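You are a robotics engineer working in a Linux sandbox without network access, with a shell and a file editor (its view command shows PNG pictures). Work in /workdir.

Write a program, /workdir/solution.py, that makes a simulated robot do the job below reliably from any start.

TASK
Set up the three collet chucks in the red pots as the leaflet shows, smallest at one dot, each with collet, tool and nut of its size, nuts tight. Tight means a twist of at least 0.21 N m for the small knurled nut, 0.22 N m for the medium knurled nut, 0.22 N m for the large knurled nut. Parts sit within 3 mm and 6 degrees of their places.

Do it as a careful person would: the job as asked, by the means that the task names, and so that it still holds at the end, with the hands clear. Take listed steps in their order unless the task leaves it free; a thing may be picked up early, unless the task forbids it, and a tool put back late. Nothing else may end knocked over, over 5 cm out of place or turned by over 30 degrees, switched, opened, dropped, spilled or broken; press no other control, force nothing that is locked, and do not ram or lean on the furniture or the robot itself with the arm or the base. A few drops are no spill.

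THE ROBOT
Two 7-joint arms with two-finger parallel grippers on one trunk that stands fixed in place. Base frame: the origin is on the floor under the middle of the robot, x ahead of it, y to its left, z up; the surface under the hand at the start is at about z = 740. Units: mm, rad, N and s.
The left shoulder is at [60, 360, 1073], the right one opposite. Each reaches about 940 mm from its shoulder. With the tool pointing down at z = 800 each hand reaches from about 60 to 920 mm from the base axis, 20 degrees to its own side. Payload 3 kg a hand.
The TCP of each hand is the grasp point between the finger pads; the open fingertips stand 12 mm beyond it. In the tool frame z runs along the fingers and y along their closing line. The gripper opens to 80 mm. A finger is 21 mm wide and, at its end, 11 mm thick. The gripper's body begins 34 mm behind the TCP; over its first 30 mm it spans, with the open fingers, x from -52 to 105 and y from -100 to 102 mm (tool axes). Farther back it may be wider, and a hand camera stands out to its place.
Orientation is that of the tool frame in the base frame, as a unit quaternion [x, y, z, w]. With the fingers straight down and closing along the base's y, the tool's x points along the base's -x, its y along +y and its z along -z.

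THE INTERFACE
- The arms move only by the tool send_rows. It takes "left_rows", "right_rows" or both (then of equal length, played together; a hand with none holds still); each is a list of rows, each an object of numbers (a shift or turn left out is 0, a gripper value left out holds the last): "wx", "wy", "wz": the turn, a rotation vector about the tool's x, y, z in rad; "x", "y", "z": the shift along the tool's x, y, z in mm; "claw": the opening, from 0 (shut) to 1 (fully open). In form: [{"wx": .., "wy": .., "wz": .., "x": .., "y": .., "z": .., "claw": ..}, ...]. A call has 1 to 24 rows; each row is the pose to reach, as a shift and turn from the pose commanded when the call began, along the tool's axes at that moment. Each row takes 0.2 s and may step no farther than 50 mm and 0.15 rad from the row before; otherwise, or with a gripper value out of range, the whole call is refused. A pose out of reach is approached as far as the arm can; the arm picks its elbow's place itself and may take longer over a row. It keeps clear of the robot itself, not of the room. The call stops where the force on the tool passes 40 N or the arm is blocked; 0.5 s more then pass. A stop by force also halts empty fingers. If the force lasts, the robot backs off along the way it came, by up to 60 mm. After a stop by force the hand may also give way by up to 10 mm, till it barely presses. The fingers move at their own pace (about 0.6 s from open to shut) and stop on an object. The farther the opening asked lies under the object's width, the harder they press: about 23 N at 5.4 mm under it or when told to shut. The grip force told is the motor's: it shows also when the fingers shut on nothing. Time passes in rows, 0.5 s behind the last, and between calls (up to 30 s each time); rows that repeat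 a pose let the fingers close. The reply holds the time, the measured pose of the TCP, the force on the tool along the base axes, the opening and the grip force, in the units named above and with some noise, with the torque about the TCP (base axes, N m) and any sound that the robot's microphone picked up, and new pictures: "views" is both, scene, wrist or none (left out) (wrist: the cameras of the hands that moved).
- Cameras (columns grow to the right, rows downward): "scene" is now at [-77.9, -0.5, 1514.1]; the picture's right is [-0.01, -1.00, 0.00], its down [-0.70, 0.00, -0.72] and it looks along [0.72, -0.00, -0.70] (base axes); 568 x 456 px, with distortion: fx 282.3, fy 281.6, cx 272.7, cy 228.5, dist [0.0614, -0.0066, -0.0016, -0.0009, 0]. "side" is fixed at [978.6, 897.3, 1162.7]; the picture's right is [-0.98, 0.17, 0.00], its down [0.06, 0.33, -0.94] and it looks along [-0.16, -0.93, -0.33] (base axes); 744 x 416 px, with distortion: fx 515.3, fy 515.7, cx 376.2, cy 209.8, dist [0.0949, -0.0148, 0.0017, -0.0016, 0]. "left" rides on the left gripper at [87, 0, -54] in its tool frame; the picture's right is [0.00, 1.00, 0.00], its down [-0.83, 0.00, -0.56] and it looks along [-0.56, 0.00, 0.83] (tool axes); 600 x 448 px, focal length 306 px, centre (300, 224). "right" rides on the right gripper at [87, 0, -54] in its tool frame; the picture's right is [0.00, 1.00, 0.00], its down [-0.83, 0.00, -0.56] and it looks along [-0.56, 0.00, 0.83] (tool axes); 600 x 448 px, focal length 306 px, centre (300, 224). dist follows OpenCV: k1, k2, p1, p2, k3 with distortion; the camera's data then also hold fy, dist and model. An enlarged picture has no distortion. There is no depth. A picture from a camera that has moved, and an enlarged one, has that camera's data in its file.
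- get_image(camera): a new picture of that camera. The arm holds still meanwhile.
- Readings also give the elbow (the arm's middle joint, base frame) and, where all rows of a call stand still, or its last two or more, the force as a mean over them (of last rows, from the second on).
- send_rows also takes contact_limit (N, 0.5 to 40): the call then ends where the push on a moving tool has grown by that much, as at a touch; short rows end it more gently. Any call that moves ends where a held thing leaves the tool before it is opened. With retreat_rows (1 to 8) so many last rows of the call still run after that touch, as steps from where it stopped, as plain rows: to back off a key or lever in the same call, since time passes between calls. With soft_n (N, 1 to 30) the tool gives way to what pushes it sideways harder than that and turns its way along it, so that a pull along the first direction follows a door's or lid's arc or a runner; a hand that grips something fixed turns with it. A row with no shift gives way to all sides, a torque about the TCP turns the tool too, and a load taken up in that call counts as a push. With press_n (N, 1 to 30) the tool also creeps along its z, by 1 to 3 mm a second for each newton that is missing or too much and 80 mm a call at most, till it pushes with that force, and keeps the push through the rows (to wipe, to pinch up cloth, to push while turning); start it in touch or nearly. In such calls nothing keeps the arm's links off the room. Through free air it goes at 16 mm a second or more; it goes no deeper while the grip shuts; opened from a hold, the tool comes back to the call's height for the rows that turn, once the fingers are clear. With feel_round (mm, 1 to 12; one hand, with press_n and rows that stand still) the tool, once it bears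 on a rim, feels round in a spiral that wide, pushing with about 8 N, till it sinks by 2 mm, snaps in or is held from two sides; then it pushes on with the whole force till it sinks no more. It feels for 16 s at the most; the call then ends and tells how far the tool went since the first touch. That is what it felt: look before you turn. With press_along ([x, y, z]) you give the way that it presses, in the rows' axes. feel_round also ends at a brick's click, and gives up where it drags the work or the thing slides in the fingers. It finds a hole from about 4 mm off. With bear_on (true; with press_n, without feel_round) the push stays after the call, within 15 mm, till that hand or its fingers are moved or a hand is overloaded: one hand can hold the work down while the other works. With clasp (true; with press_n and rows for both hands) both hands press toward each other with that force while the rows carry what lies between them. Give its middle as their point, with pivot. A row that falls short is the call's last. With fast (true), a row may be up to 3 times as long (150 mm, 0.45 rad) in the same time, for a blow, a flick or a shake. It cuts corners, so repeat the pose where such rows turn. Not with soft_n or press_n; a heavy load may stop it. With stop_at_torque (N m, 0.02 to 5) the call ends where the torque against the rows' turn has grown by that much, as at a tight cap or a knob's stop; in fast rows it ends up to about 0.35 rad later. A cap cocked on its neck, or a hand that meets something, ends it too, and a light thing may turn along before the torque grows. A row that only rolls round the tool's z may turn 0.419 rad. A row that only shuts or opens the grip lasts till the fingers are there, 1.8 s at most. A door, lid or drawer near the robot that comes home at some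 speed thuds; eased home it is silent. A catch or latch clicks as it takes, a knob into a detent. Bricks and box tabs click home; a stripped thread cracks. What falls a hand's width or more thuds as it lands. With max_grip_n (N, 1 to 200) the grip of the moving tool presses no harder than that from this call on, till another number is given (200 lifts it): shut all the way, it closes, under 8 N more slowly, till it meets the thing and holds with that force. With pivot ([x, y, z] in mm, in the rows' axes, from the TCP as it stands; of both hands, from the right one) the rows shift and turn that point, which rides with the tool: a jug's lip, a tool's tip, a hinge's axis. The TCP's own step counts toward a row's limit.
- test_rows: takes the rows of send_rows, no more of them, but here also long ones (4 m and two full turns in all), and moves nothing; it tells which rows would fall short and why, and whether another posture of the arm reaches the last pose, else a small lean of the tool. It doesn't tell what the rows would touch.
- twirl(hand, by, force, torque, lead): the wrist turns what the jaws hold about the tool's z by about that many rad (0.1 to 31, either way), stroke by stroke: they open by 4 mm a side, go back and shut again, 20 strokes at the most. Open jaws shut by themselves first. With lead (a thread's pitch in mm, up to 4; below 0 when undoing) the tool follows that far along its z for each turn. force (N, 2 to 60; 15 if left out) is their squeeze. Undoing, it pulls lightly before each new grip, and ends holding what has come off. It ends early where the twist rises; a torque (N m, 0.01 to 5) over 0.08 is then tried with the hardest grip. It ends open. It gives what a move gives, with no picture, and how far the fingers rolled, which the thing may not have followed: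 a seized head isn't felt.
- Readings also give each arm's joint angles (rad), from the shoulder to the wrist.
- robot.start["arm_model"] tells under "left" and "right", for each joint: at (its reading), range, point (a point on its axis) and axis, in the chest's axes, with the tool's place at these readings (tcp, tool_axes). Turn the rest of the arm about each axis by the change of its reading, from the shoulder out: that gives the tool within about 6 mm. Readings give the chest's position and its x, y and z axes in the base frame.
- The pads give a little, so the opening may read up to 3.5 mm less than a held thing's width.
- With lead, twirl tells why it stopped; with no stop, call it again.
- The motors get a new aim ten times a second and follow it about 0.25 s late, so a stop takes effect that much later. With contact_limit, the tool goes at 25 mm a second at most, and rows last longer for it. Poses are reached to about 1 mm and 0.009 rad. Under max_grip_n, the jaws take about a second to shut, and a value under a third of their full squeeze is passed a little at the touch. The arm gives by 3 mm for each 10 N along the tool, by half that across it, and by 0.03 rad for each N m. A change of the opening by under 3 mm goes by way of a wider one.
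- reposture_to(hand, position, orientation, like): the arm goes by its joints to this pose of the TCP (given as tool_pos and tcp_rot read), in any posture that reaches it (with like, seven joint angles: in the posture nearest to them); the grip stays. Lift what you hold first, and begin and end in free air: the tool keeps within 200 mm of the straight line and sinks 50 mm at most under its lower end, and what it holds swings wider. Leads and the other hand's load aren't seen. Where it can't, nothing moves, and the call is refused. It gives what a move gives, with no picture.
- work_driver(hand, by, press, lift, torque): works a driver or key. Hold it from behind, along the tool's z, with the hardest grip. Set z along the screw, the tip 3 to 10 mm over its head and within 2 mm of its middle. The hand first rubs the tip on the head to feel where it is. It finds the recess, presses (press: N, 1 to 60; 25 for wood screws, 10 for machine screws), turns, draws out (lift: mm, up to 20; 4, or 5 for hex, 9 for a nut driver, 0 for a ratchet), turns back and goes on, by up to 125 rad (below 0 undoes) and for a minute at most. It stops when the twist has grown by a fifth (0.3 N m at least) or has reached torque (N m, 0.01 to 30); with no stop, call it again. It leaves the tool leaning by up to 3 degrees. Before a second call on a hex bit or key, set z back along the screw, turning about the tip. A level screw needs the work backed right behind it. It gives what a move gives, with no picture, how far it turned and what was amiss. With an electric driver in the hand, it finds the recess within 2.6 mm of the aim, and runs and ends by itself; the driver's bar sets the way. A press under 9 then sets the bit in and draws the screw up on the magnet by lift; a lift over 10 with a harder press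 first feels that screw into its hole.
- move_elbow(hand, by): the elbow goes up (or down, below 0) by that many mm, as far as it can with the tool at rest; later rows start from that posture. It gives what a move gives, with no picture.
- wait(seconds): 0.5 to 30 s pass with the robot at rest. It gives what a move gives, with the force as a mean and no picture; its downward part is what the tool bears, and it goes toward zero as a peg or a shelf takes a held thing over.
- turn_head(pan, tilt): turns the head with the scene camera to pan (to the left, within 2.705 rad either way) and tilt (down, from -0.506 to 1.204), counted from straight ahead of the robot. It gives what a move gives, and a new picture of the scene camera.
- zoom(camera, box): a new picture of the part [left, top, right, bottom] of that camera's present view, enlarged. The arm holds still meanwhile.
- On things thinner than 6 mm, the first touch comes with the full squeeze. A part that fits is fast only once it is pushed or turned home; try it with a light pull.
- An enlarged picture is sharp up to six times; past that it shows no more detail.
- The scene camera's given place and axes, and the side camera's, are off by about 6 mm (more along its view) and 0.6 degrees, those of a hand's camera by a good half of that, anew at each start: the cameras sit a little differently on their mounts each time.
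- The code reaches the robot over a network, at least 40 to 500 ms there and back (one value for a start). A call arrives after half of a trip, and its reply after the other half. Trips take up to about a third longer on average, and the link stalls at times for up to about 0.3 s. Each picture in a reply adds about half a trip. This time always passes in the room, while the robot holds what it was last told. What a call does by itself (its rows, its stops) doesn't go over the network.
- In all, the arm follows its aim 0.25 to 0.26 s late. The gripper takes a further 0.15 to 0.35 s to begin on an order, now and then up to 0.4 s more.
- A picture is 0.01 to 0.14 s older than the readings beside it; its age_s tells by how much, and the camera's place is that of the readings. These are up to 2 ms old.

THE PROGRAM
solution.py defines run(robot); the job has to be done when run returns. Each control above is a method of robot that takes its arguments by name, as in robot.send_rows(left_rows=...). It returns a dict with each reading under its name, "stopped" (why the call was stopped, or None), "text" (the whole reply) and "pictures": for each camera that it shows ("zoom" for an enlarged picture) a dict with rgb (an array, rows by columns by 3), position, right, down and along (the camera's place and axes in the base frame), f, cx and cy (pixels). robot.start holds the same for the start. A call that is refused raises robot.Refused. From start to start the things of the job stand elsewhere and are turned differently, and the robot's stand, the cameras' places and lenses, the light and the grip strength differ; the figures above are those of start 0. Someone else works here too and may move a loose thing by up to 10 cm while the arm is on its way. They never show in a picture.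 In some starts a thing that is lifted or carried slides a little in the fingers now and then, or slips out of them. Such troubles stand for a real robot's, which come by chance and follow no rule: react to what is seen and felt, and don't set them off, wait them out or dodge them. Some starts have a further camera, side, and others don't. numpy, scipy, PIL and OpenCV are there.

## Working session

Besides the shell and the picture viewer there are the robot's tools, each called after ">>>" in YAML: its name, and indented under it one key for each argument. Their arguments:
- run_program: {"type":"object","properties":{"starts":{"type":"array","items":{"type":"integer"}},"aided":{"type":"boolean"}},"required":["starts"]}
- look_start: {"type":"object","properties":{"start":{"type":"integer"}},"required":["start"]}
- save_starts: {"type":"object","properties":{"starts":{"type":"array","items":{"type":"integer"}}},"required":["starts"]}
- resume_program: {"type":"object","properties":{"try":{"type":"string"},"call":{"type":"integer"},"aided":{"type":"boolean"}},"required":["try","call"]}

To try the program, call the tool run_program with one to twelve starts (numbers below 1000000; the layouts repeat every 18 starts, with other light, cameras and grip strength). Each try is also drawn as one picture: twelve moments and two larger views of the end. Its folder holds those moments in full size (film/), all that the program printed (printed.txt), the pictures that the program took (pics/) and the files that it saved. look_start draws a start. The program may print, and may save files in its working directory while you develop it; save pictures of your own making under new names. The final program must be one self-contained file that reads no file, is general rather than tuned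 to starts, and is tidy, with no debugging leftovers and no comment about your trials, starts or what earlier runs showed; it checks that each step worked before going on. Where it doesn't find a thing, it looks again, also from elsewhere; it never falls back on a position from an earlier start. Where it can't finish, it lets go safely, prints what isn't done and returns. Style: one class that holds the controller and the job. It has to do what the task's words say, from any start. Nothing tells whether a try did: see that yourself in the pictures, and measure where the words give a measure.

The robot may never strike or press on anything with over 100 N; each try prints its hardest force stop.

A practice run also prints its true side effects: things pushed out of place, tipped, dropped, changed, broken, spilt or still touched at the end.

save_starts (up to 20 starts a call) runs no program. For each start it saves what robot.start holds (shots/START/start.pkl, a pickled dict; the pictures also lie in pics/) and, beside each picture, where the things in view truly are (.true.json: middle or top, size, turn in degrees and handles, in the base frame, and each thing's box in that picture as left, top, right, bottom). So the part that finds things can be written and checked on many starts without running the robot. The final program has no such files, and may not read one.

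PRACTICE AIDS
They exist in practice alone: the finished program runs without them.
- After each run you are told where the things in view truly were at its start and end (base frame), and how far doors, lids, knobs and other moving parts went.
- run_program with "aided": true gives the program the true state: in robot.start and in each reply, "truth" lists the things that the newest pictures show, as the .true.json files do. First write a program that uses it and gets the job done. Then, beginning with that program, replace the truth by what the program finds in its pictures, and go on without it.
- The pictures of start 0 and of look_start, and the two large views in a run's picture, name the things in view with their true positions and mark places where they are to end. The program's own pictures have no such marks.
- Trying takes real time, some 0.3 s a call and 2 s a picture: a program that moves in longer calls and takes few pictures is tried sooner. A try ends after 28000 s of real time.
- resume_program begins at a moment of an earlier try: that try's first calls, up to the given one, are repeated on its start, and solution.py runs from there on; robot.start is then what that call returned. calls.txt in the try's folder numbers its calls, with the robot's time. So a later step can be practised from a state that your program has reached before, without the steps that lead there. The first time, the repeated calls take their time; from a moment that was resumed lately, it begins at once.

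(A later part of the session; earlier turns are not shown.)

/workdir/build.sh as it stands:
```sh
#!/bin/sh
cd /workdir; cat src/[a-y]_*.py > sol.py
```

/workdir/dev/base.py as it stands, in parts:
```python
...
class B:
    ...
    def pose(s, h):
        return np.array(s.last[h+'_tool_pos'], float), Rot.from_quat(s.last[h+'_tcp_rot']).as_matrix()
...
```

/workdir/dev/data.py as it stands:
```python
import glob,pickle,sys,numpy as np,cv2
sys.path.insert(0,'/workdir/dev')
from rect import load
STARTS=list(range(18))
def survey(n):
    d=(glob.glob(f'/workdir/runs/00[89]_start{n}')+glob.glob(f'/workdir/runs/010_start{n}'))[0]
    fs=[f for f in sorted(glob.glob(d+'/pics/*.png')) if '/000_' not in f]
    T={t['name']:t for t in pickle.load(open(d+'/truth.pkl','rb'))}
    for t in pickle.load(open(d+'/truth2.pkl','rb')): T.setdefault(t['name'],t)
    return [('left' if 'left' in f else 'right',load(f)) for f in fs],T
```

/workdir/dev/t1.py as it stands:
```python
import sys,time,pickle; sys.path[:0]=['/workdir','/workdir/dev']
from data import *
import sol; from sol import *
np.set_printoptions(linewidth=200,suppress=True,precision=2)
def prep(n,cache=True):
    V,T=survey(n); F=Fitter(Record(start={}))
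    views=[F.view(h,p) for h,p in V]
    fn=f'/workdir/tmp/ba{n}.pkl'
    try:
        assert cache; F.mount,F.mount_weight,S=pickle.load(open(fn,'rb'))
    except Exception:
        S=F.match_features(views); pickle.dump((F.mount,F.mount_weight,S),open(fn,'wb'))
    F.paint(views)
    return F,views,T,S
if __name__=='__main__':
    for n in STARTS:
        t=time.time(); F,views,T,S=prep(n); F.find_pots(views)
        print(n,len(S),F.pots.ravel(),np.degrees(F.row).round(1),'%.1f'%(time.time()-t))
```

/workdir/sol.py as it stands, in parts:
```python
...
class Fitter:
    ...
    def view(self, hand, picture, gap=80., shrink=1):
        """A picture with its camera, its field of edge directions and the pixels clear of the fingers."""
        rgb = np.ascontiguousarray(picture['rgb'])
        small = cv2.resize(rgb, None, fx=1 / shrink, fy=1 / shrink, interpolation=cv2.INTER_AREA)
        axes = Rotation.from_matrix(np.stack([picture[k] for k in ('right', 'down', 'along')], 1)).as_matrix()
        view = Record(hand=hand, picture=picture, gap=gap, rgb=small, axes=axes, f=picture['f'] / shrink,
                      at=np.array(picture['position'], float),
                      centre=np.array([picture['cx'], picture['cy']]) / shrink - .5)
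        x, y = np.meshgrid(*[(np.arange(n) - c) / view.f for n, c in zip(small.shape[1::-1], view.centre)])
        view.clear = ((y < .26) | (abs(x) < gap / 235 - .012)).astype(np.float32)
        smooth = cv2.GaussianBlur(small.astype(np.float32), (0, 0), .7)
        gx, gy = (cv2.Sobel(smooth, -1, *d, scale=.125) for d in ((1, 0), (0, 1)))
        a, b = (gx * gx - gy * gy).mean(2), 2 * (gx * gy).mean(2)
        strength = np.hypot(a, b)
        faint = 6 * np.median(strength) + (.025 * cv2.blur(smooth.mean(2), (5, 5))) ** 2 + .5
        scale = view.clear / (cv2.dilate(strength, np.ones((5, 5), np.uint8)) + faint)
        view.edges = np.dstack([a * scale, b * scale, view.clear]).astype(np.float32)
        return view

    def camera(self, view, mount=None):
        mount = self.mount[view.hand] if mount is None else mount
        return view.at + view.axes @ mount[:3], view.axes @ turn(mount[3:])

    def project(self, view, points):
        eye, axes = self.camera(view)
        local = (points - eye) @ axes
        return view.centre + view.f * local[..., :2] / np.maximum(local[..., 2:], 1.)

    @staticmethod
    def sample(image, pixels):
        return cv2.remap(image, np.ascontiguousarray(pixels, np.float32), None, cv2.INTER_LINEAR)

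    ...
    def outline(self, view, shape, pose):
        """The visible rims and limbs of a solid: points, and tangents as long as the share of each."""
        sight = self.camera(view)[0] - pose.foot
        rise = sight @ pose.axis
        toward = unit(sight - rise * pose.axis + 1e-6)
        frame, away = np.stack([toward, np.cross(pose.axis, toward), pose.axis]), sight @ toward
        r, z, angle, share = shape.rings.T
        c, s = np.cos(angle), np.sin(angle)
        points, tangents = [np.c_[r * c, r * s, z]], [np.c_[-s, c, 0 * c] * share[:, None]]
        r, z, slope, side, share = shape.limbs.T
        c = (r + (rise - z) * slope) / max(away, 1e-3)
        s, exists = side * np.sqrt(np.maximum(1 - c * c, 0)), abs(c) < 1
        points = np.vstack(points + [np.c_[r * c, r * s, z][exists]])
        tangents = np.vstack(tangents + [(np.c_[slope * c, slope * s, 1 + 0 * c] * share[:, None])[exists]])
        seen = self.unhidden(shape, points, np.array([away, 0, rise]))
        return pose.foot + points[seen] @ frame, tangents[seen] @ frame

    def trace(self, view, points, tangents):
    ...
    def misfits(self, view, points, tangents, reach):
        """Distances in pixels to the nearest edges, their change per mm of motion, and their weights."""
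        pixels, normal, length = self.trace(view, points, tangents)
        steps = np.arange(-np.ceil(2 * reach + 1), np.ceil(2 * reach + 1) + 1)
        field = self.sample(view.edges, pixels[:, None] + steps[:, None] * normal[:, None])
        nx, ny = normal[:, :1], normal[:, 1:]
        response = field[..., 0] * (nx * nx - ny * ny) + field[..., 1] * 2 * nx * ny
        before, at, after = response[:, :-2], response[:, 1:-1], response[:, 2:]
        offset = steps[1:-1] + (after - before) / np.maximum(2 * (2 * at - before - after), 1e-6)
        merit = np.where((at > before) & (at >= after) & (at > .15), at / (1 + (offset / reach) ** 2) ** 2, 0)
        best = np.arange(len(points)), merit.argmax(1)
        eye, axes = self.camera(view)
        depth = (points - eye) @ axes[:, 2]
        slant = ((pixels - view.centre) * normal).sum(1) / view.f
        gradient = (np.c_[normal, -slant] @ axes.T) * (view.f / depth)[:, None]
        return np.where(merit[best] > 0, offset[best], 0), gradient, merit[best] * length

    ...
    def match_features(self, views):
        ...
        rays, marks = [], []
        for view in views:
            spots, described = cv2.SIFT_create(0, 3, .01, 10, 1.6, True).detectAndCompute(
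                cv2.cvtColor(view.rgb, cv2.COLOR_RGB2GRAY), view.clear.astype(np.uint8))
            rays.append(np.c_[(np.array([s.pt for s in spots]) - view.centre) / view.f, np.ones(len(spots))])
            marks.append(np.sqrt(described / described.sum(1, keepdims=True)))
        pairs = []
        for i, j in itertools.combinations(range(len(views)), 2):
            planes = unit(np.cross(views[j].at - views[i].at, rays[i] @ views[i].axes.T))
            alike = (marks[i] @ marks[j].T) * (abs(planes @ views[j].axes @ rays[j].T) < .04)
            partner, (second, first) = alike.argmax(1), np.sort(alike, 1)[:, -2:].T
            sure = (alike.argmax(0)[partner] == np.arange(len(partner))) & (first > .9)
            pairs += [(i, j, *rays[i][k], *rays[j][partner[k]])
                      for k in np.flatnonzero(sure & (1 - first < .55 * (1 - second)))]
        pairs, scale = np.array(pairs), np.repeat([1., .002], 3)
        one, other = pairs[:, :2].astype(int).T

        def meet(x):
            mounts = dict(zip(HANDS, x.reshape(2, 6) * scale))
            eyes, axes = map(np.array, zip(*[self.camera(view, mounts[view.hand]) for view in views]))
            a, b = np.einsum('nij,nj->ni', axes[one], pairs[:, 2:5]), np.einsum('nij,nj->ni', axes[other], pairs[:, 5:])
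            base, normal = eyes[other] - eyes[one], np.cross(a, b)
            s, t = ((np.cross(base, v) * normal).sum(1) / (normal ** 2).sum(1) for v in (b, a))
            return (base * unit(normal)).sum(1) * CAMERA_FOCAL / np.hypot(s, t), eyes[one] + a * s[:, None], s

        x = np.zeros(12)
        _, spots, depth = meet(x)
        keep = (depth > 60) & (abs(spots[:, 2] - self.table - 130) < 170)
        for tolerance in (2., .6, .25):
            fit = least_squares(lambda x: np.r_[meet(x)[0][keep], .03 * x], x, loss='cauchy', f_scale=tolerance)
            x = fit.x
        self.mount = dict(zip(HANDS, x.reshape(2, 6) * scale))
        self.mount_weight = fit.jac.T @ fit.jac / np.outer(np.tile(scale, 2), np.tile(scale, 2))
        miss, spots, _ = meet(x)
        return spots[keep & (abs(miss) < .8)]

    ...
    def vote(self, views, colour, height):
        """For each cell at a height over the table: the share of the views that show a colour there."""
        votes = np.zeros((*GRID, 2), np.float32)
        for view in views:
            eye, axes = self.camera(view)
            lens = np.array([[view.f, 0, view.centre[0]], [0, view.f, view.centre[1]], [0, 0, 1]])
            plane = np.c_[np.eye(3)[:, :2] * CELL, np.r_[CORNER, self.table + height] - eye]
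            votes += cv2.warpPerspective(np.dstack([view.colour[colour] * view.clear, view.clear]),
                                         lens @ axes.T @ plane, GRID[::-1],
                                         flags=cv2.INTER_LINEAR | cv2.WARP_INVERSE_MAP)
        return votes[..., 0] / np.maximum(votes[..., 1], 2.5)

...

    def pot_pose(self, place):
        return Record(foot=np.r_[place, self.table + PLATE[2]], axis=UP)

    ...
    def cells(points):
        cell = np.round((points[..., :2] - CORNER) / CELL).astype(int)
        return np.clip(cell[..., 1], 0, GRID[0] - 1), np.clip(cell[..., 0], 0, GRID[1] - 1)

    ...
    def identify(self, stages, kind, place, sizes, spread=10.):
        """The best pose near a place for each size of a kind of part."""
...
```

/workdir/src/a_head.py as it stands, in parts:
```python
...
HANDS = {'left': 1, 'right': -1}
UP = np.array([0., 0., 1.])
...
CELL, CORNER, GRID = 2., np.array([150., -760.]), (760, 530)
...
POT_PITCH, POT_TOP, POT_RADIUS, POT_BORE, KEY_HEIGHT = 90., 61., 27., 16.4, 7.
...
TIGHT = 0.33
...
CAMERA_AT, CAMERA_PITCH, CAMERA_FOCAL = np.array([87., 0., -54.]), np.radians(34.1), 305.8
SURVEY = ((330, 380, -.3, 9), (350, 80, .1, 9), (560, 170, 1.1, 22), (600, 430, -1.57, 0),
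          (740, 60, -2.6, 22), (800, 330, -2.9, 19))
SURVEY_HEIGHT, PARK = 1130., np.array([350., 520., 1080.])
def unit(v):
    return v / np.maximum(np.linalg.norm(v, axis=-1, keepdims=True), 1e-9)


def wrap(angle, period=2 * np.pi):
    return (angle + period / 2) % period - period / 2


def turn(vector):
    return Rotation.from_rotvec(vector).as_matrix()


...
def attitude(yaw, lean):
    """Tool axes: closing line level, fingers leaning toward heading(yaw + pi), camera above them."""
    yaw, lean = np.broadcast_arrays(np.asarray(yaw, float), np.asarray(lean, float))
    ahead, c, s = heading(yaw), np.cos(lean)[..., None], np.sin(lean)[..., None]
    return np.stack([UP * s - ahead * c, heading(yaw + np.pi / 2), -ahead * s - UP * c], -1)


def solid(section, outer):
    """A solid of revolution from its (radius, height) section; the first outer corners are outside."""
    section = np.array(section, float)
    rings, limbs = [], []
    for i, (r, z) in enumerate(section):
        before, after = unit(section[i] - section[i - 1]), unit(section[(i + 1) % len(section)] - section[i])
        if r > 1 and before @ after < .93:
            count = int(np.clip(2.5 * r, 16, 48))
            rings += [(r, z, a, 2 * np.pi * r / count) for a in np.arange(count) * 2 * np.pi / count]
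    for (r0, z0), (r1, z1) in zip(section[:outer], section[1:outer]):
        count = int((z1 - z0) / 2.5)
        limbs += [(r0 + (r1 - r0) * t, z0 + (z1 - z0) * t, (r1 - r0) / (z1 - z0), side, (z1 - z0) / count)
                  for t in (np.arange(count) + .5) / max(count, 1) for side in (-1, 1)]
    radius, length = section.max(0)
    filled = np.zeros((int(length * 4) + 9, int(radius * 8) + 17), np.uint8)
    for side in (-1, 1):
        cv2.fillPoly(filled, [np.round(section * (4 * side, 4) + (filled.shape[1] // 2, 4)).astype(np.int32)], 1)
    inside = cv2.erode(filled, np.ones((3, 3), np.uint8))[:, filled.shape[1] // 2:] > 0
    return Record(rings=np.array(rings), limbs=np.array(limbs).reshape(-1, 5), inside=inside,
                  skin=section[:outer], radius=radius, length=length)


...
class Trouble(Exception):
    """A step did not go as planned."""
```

View /workdir/tmp/m.png

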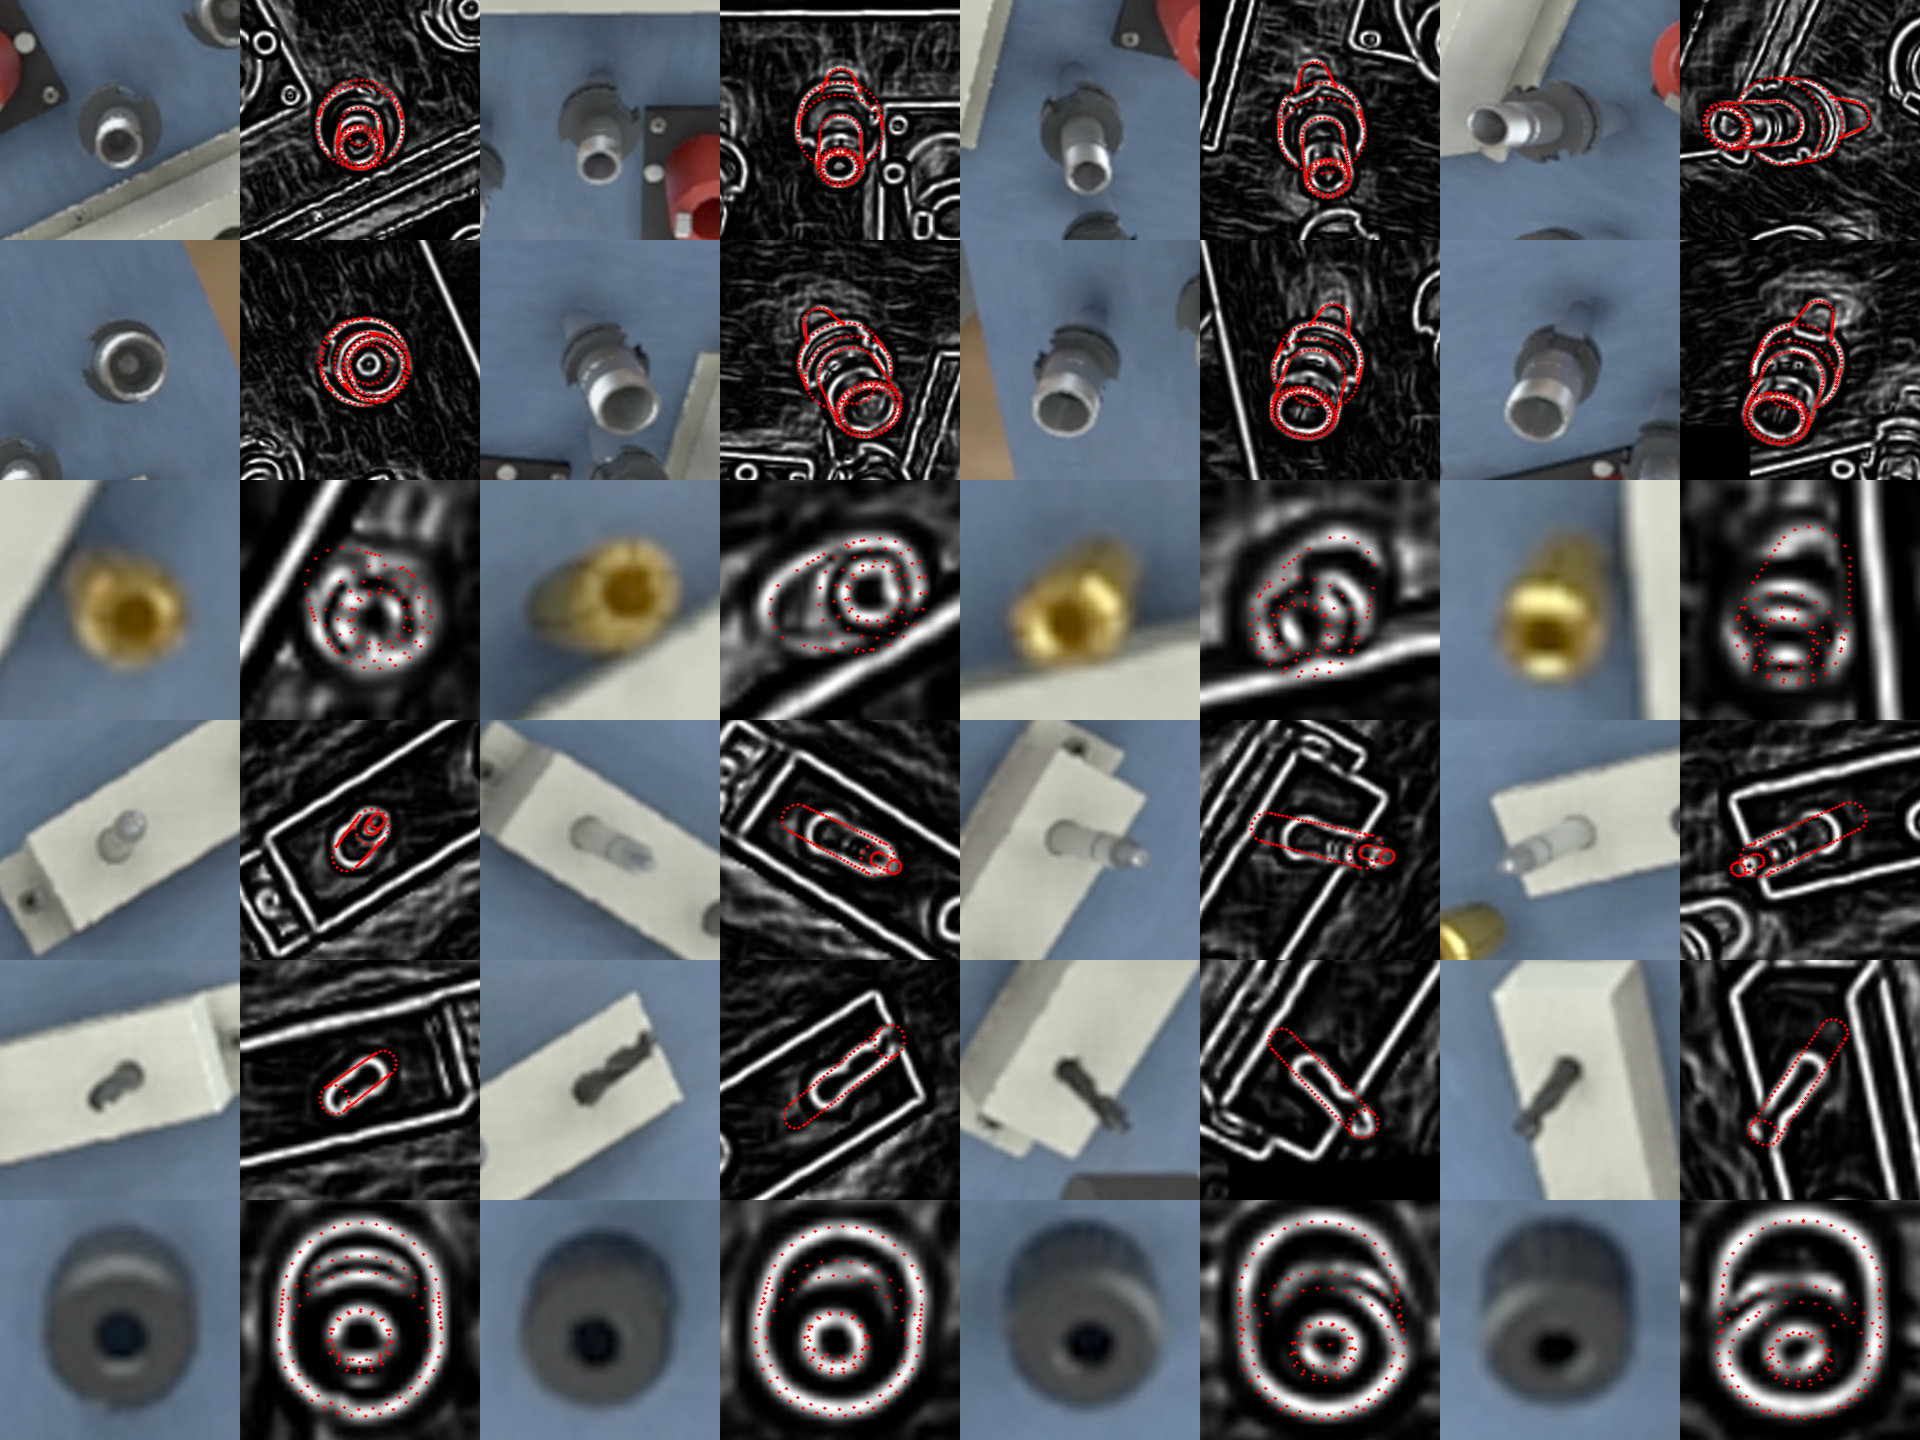

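```bash
cd /workdir
python3 - <<'E'
s=open('src/a_head.py').read()
s=s.replace("""    return Record(rings=np.array(rings), limbs=np.array(limbs).reshape(-1, 5), inside=inside,
                  skin=section[:outer], radius=radius, length=length)
""","""    hull = np.vstack([(0, 0), section[:outer], (0, length)])
    cloud = [(r * np.cos(a), r * np.sin(a), z) for p, q in zip(hull, hull[1:])
             for r, z in np.linspace(p, q, int(np.linalg.norm(q - p) / 1.4) + 2)
             for a in np.linspace(0, 2 * np.pi, int(4.5 * r) + 2)]
    return Record(rings=np.array(rings), limbs=np.array(limbs).reshape(-1, 5), inside=inside,
                  skin=section[:outer], cloud=np.array(cloud), radius=radius, length=length)


def box(x, y, z, step):
    \"\"\"Points on the faces of a box.\"\"\"
    grid = np.stack(np.meshgrid(*[np.linspace(a, b, int(np.ceil(abs(b - a) / step)) + 1) for a, b in (x, y, z)]), -1)
    points = grid.reshape(-1, 3)
    return points[((points == points.min(0)) | (points == points.max(0))).any(1)]


def placed(points, pose):
    \"\"\"Points of a solid's own frame, in the frame that its pose is given in.\"\"\"
    first = unit(np.cross(pose.axis, (.36, .48, .8)))
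    return pose.foot + points @ np.stack([first, np.cross(pose.axis, first), pose.axis])
""")
s=s.replace("""SURVEY = (""","""PAD_HALF, PAD_AHEAD = 8.75, 3.25
FINGER = (((-9, 9), (0, 13), (-6, 12)), ((-10.5, 10.5), (3, 20), (-15, -6)), ((-10.5, 10.5), (8, 27), (-34, -15)))
BODY = (((-22, 22), (-102, 102), (-44, -34)), ((-31, 31), (-102, 102), (-108, -44)),
        ((-52, -30), (-18, 18), (-82, -42)), ((76, 115), (-15, 15), (-86, -47)), ((30, 80), (-15, 15), (-100, -68)))
SHOULDER, UPPER_ARM, FOREARM, WRIST_BACK, WRIST_ASIDE = np.array([60., 360., 1073.]), 326.6, 392.8, 207., 88.
ROLL_RANGE = (-3.648, 2.077)
SURVEY = (""")
open('src/a_head.py','w').write(s)

s=open('src/c_see.py').read()
s=s.replace("""        view.edges = np.dstack([a * scale, b * scale, view.clear]).astype(np.float32)
        return view

    def camera(self, view, mount=None):
        mount = self.mount[view.hand] if mount is None else mount
        return view.at + view.axes @ mount[:3], view.axes @ turn(mount[3:])

    def project(self, view, points):
        eye, axes = self.camera(view)
        local = (points - eye) @ axes
""","""        view.edges = np.dstack([a * scale, b * scale, view.clear]).astype(np.float32)
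        self.remount([view], self.mount)
        return view

    def remount(self, views, mount):
        \"\"\"Corrects the told camera poses by the shift and turn of each hand's camera on its mount.\"\"\"
        self.mount = mount
        for view in views:
            view.eye = view.told_eye + view.told_axes @ mount[view.hand][:3]
            view.axes = view.told_axes @ turn(mount[view.hand][3:])

    @staticmethod
    def project(view, points):
        local = (points - view.eye) @ view.axes
""")
s=s.replace("rgb=small, axes=axes, f=","rgb=small, told_axes=axes, f=").replace("                      at=np.array(picture['position'], float),","                      told_eye=np.array(picture['position'], float),")
s=s.replace("self.camera(view)[0]","view.eye")
s=s.replace("""        eye, axes = self.camera(view)
        depth = (points - eye) @ axes[:, 2]""","""        depth = (points - view.eye) @ view.axes[:, 2]""").replace("gradient = (np.c_[normal, -slant] @ axes.T)","gradient = (np.c_[normal, -slant] @ view.axes.T)")
s=s.replace("views[j].at - views[i].at","views[j].eye - views[i].eye")
s=s.replace("""            mounts = dict(zip(HANDS, x.reshape(2, 6) * scale))
            eyes, axes = map(np.array, zip(*[self.camera(view, mounts[view.hand]) for view in views]))
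""","""            self.remount(views, dict(zip(HANDS, x.reshape(2, 6) * scale)))
            eyes, axes = np.array([view.eye for view in views]), np.array([view.axes for view in views])
""").replace("        self.mount = dict(zip(HANDS, x.reshape(2, 6) * scale))\n","")
s=s.replace("            eye, axes = self.camera(view)\n","").replace("self.table + height] - eye]","self.table + height] - view.eye]").replace("lens @ axes.T @ plane","lens @ view.axes.T @ plane")
s=s.replace("""        return pose.foot + points[seen] @ frame, tangents[seen] @ frame
""","""        points, tangents = pose.foot + points[seen] @ frame, tangents[seen] @ frame
        seen = self.in_sight(points, view.eye)
        return points[seen], tangents[seen]

    def in_sight(self, points, eye):
        \"\"\"Which points are not hidden from an eye by the things on the height map.\"\"\"
        probes = points[..., None, :] + unit(eye - points)[..., None, :] * np.geomspace(2, 120, 10)[:, None]
        return (probes[..., 2] > self.table + self.heights[self.cells(probes)] - 1).all(-1)
""")
s=s.replace("""    def pot_pose(self, place):""","""    def refine_mounts(self, views):
        \"\"\"Fits the camera mounts, the pots and the table's height together to the pots' edges.\"\"\"
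        prior = np.concatenate([self.mount[hand] for hand in HANDS])
        for reach in (3., 3., 2., 1.5, 1., 1., .8, .8):
            mounts = np.concatenate([self.mount[hand] for hand in HANDS])
            matrix, vector = np.eye(19) * 1e-3, np.zeros(19)
            matrix[:12, :12] += self.mount_weight
            vector[:12] = self.mount_weight @ (prior - mounts)
            for view, (pot, place) in itertools.product(views, enumerate(self.pots)):
                points, tangents = self.outline(view, self.pot_shape, self.pot_pose(place))
                offset, gradient, weight = self.misfits(view, points, tangents, reach)
                jacobian, first = np.zeros((len(points), 19)), 6 * list(HANDS).index(view.hand)
                jacobian[:, first:first + 6] = -np.c_[gradient @ view.axes,
                                                      np.cross(points - view.eye, gradient) @ view.axes]
                jacobian[:, [12 + 2 * pot, 13 + 2 * pot, 18]] = gradient
                matrix += jacobian.T @ (jacobian * weight[:, None])
                vector += jacobian.T @ (offset * weight)
            step = np.linalg.solve(matrix, vector)
            self.remount(views, dict(zip(HANDS, (mounts + step[:12]).reshape(2, 6))))
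            self.pots, self.table = self.pots + step[12:18].reshape(3, 2), self.table + step[18]

    def pot_pose(self, place):""")
open('src/c_see.py','w').write(s)
E
cat > src/e_move.py <<'E'
    # ---------------------------------------------------------------- moving

    def call(self, name, **arguments):
        reply = getattr(self.robot, name)(**arguments)
        self.state.update({key: value for key, value in reply.items() if key.startswith(tuple(HANDS))})
        return reply

    def tool(self, hand):
        """The measured place and axes of a hand's TCP."""
        return (np.array(self.state[f'{hand}_tool_pos'], float),
                Rotation.from_quat(self.state[f'{hand}_tcp_rot']).as_matrix())

    def stance(self, hand):
        """The measured pose as x, y, z, yaw and lean, the yaw counted the way the wrist is wound."""
        place, axes = self.tool(hand)
        yaw = np.arctan2(-axes[0, 1], axes[1, 1])
        wound = self.bearing(hand, place) + HANDS[hand] * self.state[f'{hand}_joint angles'][6]
        return np.r_[place, wound + wrap(yaw - wound), np.arctan2(axes[2, 0], -axes[2, 2])]

    @staticmethod
    def bearing(hand, places):
        return np.arctan2(places[..., 1] - SHOULDER[1] * HANDS[hand], places[..., 0] - SHOULDER[0])

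    def rows(self, hand, stances):
        place, axes = self.tool(hand)
        shifts = (stances[:, :3] - place) @ axes
        turns = Rotation.from_matrix(axes.T @ attitude(stances[:, 3], stances[:, 4])).as_rotvec()
        return [dict(zip(('x', 'y', 'z', 'wx', 'wy', 'wz'), map(float, row))) for row in np.c_[shifts, turns]]

    @staticmethod
    def spaced(corners, step, angle):
        """Stances along a line through corners, at most step and angle apart."""
        stances = []
        for a, b in zip(corners, corners[1:]):
            count = max(np.linalg.norm(b[:3] - a[:3]) / step, np.linalg.norm(b[3:] - a[3:]) / angle, 1)
            stances += list(np.linspace(a, b, int(np.ceil(count - 1e-6)) + 1)[1:])
        return np.array(stances)

    def follow(self, hand, *corners, step=42., gap=None, **options):
        """Moves through stances and gives the reason for a stop, if there was one."""
        stances = self.spaced([self.stance(hand), *corners], step, .13)
        for part in np.array_split(stances, np.ceil(len(stances) / 22)):
            rows = self.rows(hand, part)
            if gap is not None:
                rows[0]['claw'] = min(gap / 80, 1.)
            stopped = self.call('send_rows', **{f'{hand}_rows': rows}, **options)['stopped']
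            if stopped:
                return stopped
        return None

    def go(self, hand, *corners, **options):
        """Moves through free air."""
        stopped = self.follow(hand, *corners, **options)
        if stopped or np.linalg.norm(self.tool(hand)[0] - corners[-1][:3]) > 12:
            raise Trouble(f'the {hand} hand did not get through: {stopped or "out of reach"}')

    def trim(self, hand, stance, tolerance=.3):
        """Takes out what error a move has left."""
        for _ in range(3):
            error = self.stance(hand) - stance
            if np.linalg.norm(error[:2]) < tolerance and np.linalg.norm(error[3:]) < .012:
                break
            self.go(hand, stance)

    def grip(self, hand, gap):
        self.call('send_rows', **{f'{hand}_rows': [{'claw': min(gap / 80, 1.)}]})
        return self.state[f'{hand}_finger_gap']

    def route(self, hand, start, goal, load=None):
        """Corners of a way that rises just enough to clear everything between two stances."""
        line = np.vstack([start, self.spaced([start, goal], 20., .065)])
        needed = line[:, 2] - self.headroom(hand, line, 80., WIDE, load)
        needed[[0, -1]] = np.maximum(needed[[0, -1]], line[[0, -1], 2])
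        needed = np.maximum.reduce([needed, np.r_[needed[1:], 0], np.r_[0, needed[:-1]]])
        line[:, 2] = np.minimum(np.maximum.accumulate(needed), np.maximum.accumulate(needed[::-1])[::-1])
        return [*line[:-1:2], line[-1], goal]

    def travel(self, hand, goal, load=None, **options):
        for other in HANDS:
            if other != hand and np.linalg.norm(self.tool(other)[0] - self.parking(other)[:3]) > 30:
                self.park(other)
        self.go(hand, *self.route(hand, self.stance(hand), goal, load), **options)

    @staticmethod
    def parking(hand):
        return np.r_[PARK * (1, HANDS[hand], 1), -.6 * HANDS[hand], 0]

    def park(self, hand):
        self.go(hand, *self.route(hand, self.stance(hand), self.parking(hand)))

    def reachable(self, hand, *stances):
        """Whether the arm can follow the way from where it is through these stances."""
        way = self.spaced([self.stance(hand), *stances], 400., .9)
        return 'fall short' not in self.call('test_rows', **{f'{hand}_rows': self.rows(hand, way[:24])})['text']

    # ---------------------------------------------------------------- room for the arm

    def chart(self, without=None):
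        """Draws up the height map of all that is known, and its widened forms, leaving one part out."""
        heights = self.ground.astype(np.float32)
        for place in self.pots:
            u, v = self.local(Record(at=place, yaw=self.row))
            heights[np.hypot(u, v) <= POT_RADIUS] = POT_TOP
            heights[(abs(u) < 8) & (abs(abs(v) - 21.5) < 4.5)] = POT_TOP + KEY_HEIGHT
        for thing in [*self.parts.values(), *self.spots]:
            if thing.pose and thing is not without:
                points = placed(thing.shape.cloud, thing.pose)
                np.maximum.at(heights, self.cells(points), points[:, 2] - self.table)
        self.heights = heights
        self.widened = {radius: cv2.dilate(heights, cv2.getStructuringElement(
            cv2.MORPH_ELLIPSE, (2 * round(radius / CELL) + 1,) * 2))
            for radius in {aside for margins in (TIGHT, ROOMY, WIDE) for aside, _ in margins}}

    @staticmethod
    def posture(hand, stances):
        """The wrist centre, forearm direction, wrist bend and wrist roll of an arm that has its elbow up."""
        axes, shoulder = attitude(stances[:, 3], stances[:, 4]), SHOULDER * (1, HANDS[hand], 1)
        z = axes[..., 2]
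        flange = stances[:, :3] - WRIST_BACK * z
        level = unit((flange - shoulder) * (1, 1, 0))
        wrist = flange - WRIST_ASIDE * unit(np.cross(np.cross(UP, level), -z) * -1)
        for _ in range(3):
            ray = wrist - shoulder
            span = np.minimum(np.linalg.norm(ray, axis=1), UPPER_ARM + FOREARM)
            pitch = np.arcsin(unit(ray)[:, 2]) - .21 - np.arccos(
                np.clip((span ** 2 + FOREARM ** 2 - UPPER_ARM ** 2) / (2 * span * FOREARM), -1, 1)) + .42
            forearm = unit(ray * (1, 1, 0)) * np.cos(pitch)[:, None] + UP * np.sin(pitch)[:, None]
            bend = np.arccos((forearm * z).sum(1))
            aside = unit(forearm - z * np.cos(bend)[:, None])
            wrist = flange - WRIST_ASIDE * aside
        roll = HANDS[hand] * np.arctan2((aside * -axes[..., 1]).sum(1), (aside * -axes[..., 0]).sum(1))
        middle = np.mean(ROLL_RANGE)
        return Record(wrist=wrist, flange=flange, forearm=forearm, bend=bend, roll=middle + wrap(roll - middle),
                      span=np.linalg.norm(wrist - shoulder, axis=1))

    def strain(self, hand, stances):
        """How awkward each stance is for the arm (infinite if out of reach); winds the yaws the wrist's way."""
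        arm = self.posture(hand, stances)
        wound = self.bearing(hand, stances) + HANDS[hand] * arm.roll
        stances[:, 3] = wound + wrap(stances[:, 3] - wound)
        play = np.minimum(arm.roll - ROLL_RANGE[0], ROLL_RANGE[1] - arm.roll)
        strain = (np.maximum(arm.span - 660, 0) / 40) ** 2 + np.maximum(.6 - play, 0) * 2 + \
            np.maximum(.7 - arm.bend, 0) * 3
        return np.where((arm.span < 712) & (arm.span > 230) & (play > .12) & (arm.bend > .25), strain, np.inf)

    def headroom(self, hand, stances, gap, margins, load=None):
        """How far each stance could sink before the fingers, hand, load or arm come too near anything."""
        axes, arm = attitude(stances[:, 3], stances[:, 4]), self.posture(hand, stances)
        finger = self.finger + (0, gap / 2, 0)
        body = self.body if load is None else np.vstack([self.body, load])
        joints = [arm.flange + axes[..., 2] * 40, arm.flange, (arm.flange + arm.wrist) / 2,
                  *(arm.wrist - arm.forearm * along for along in range(0, 300, 60))]
        clouds = [stances[:, None, :3] + points @ axes.transpose(0, 2, 1)
                  for points in (np.vstack([finger, finger * (1, -1, 1)]), body)]
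        clouds.append(np.concatenate([joint[:, None] + self.bowl for joint in joints], 1))
        return np.min([(cloud[..., 2] - self.table - above - self.widened[aside][self.cells(cloud)]).min(1)
                       for cloud, (aside, above) in zip(clouds, margins)], 0)

E
grep -n "TIGHT" src/*.py
```

```text
src/a_head.py:39:TIGHT = 0.33
src/e_move.py:112:            for radius in {aside for margins in (TIGHT, ROOMY, WIDE) for aside, _ in margins}}
```

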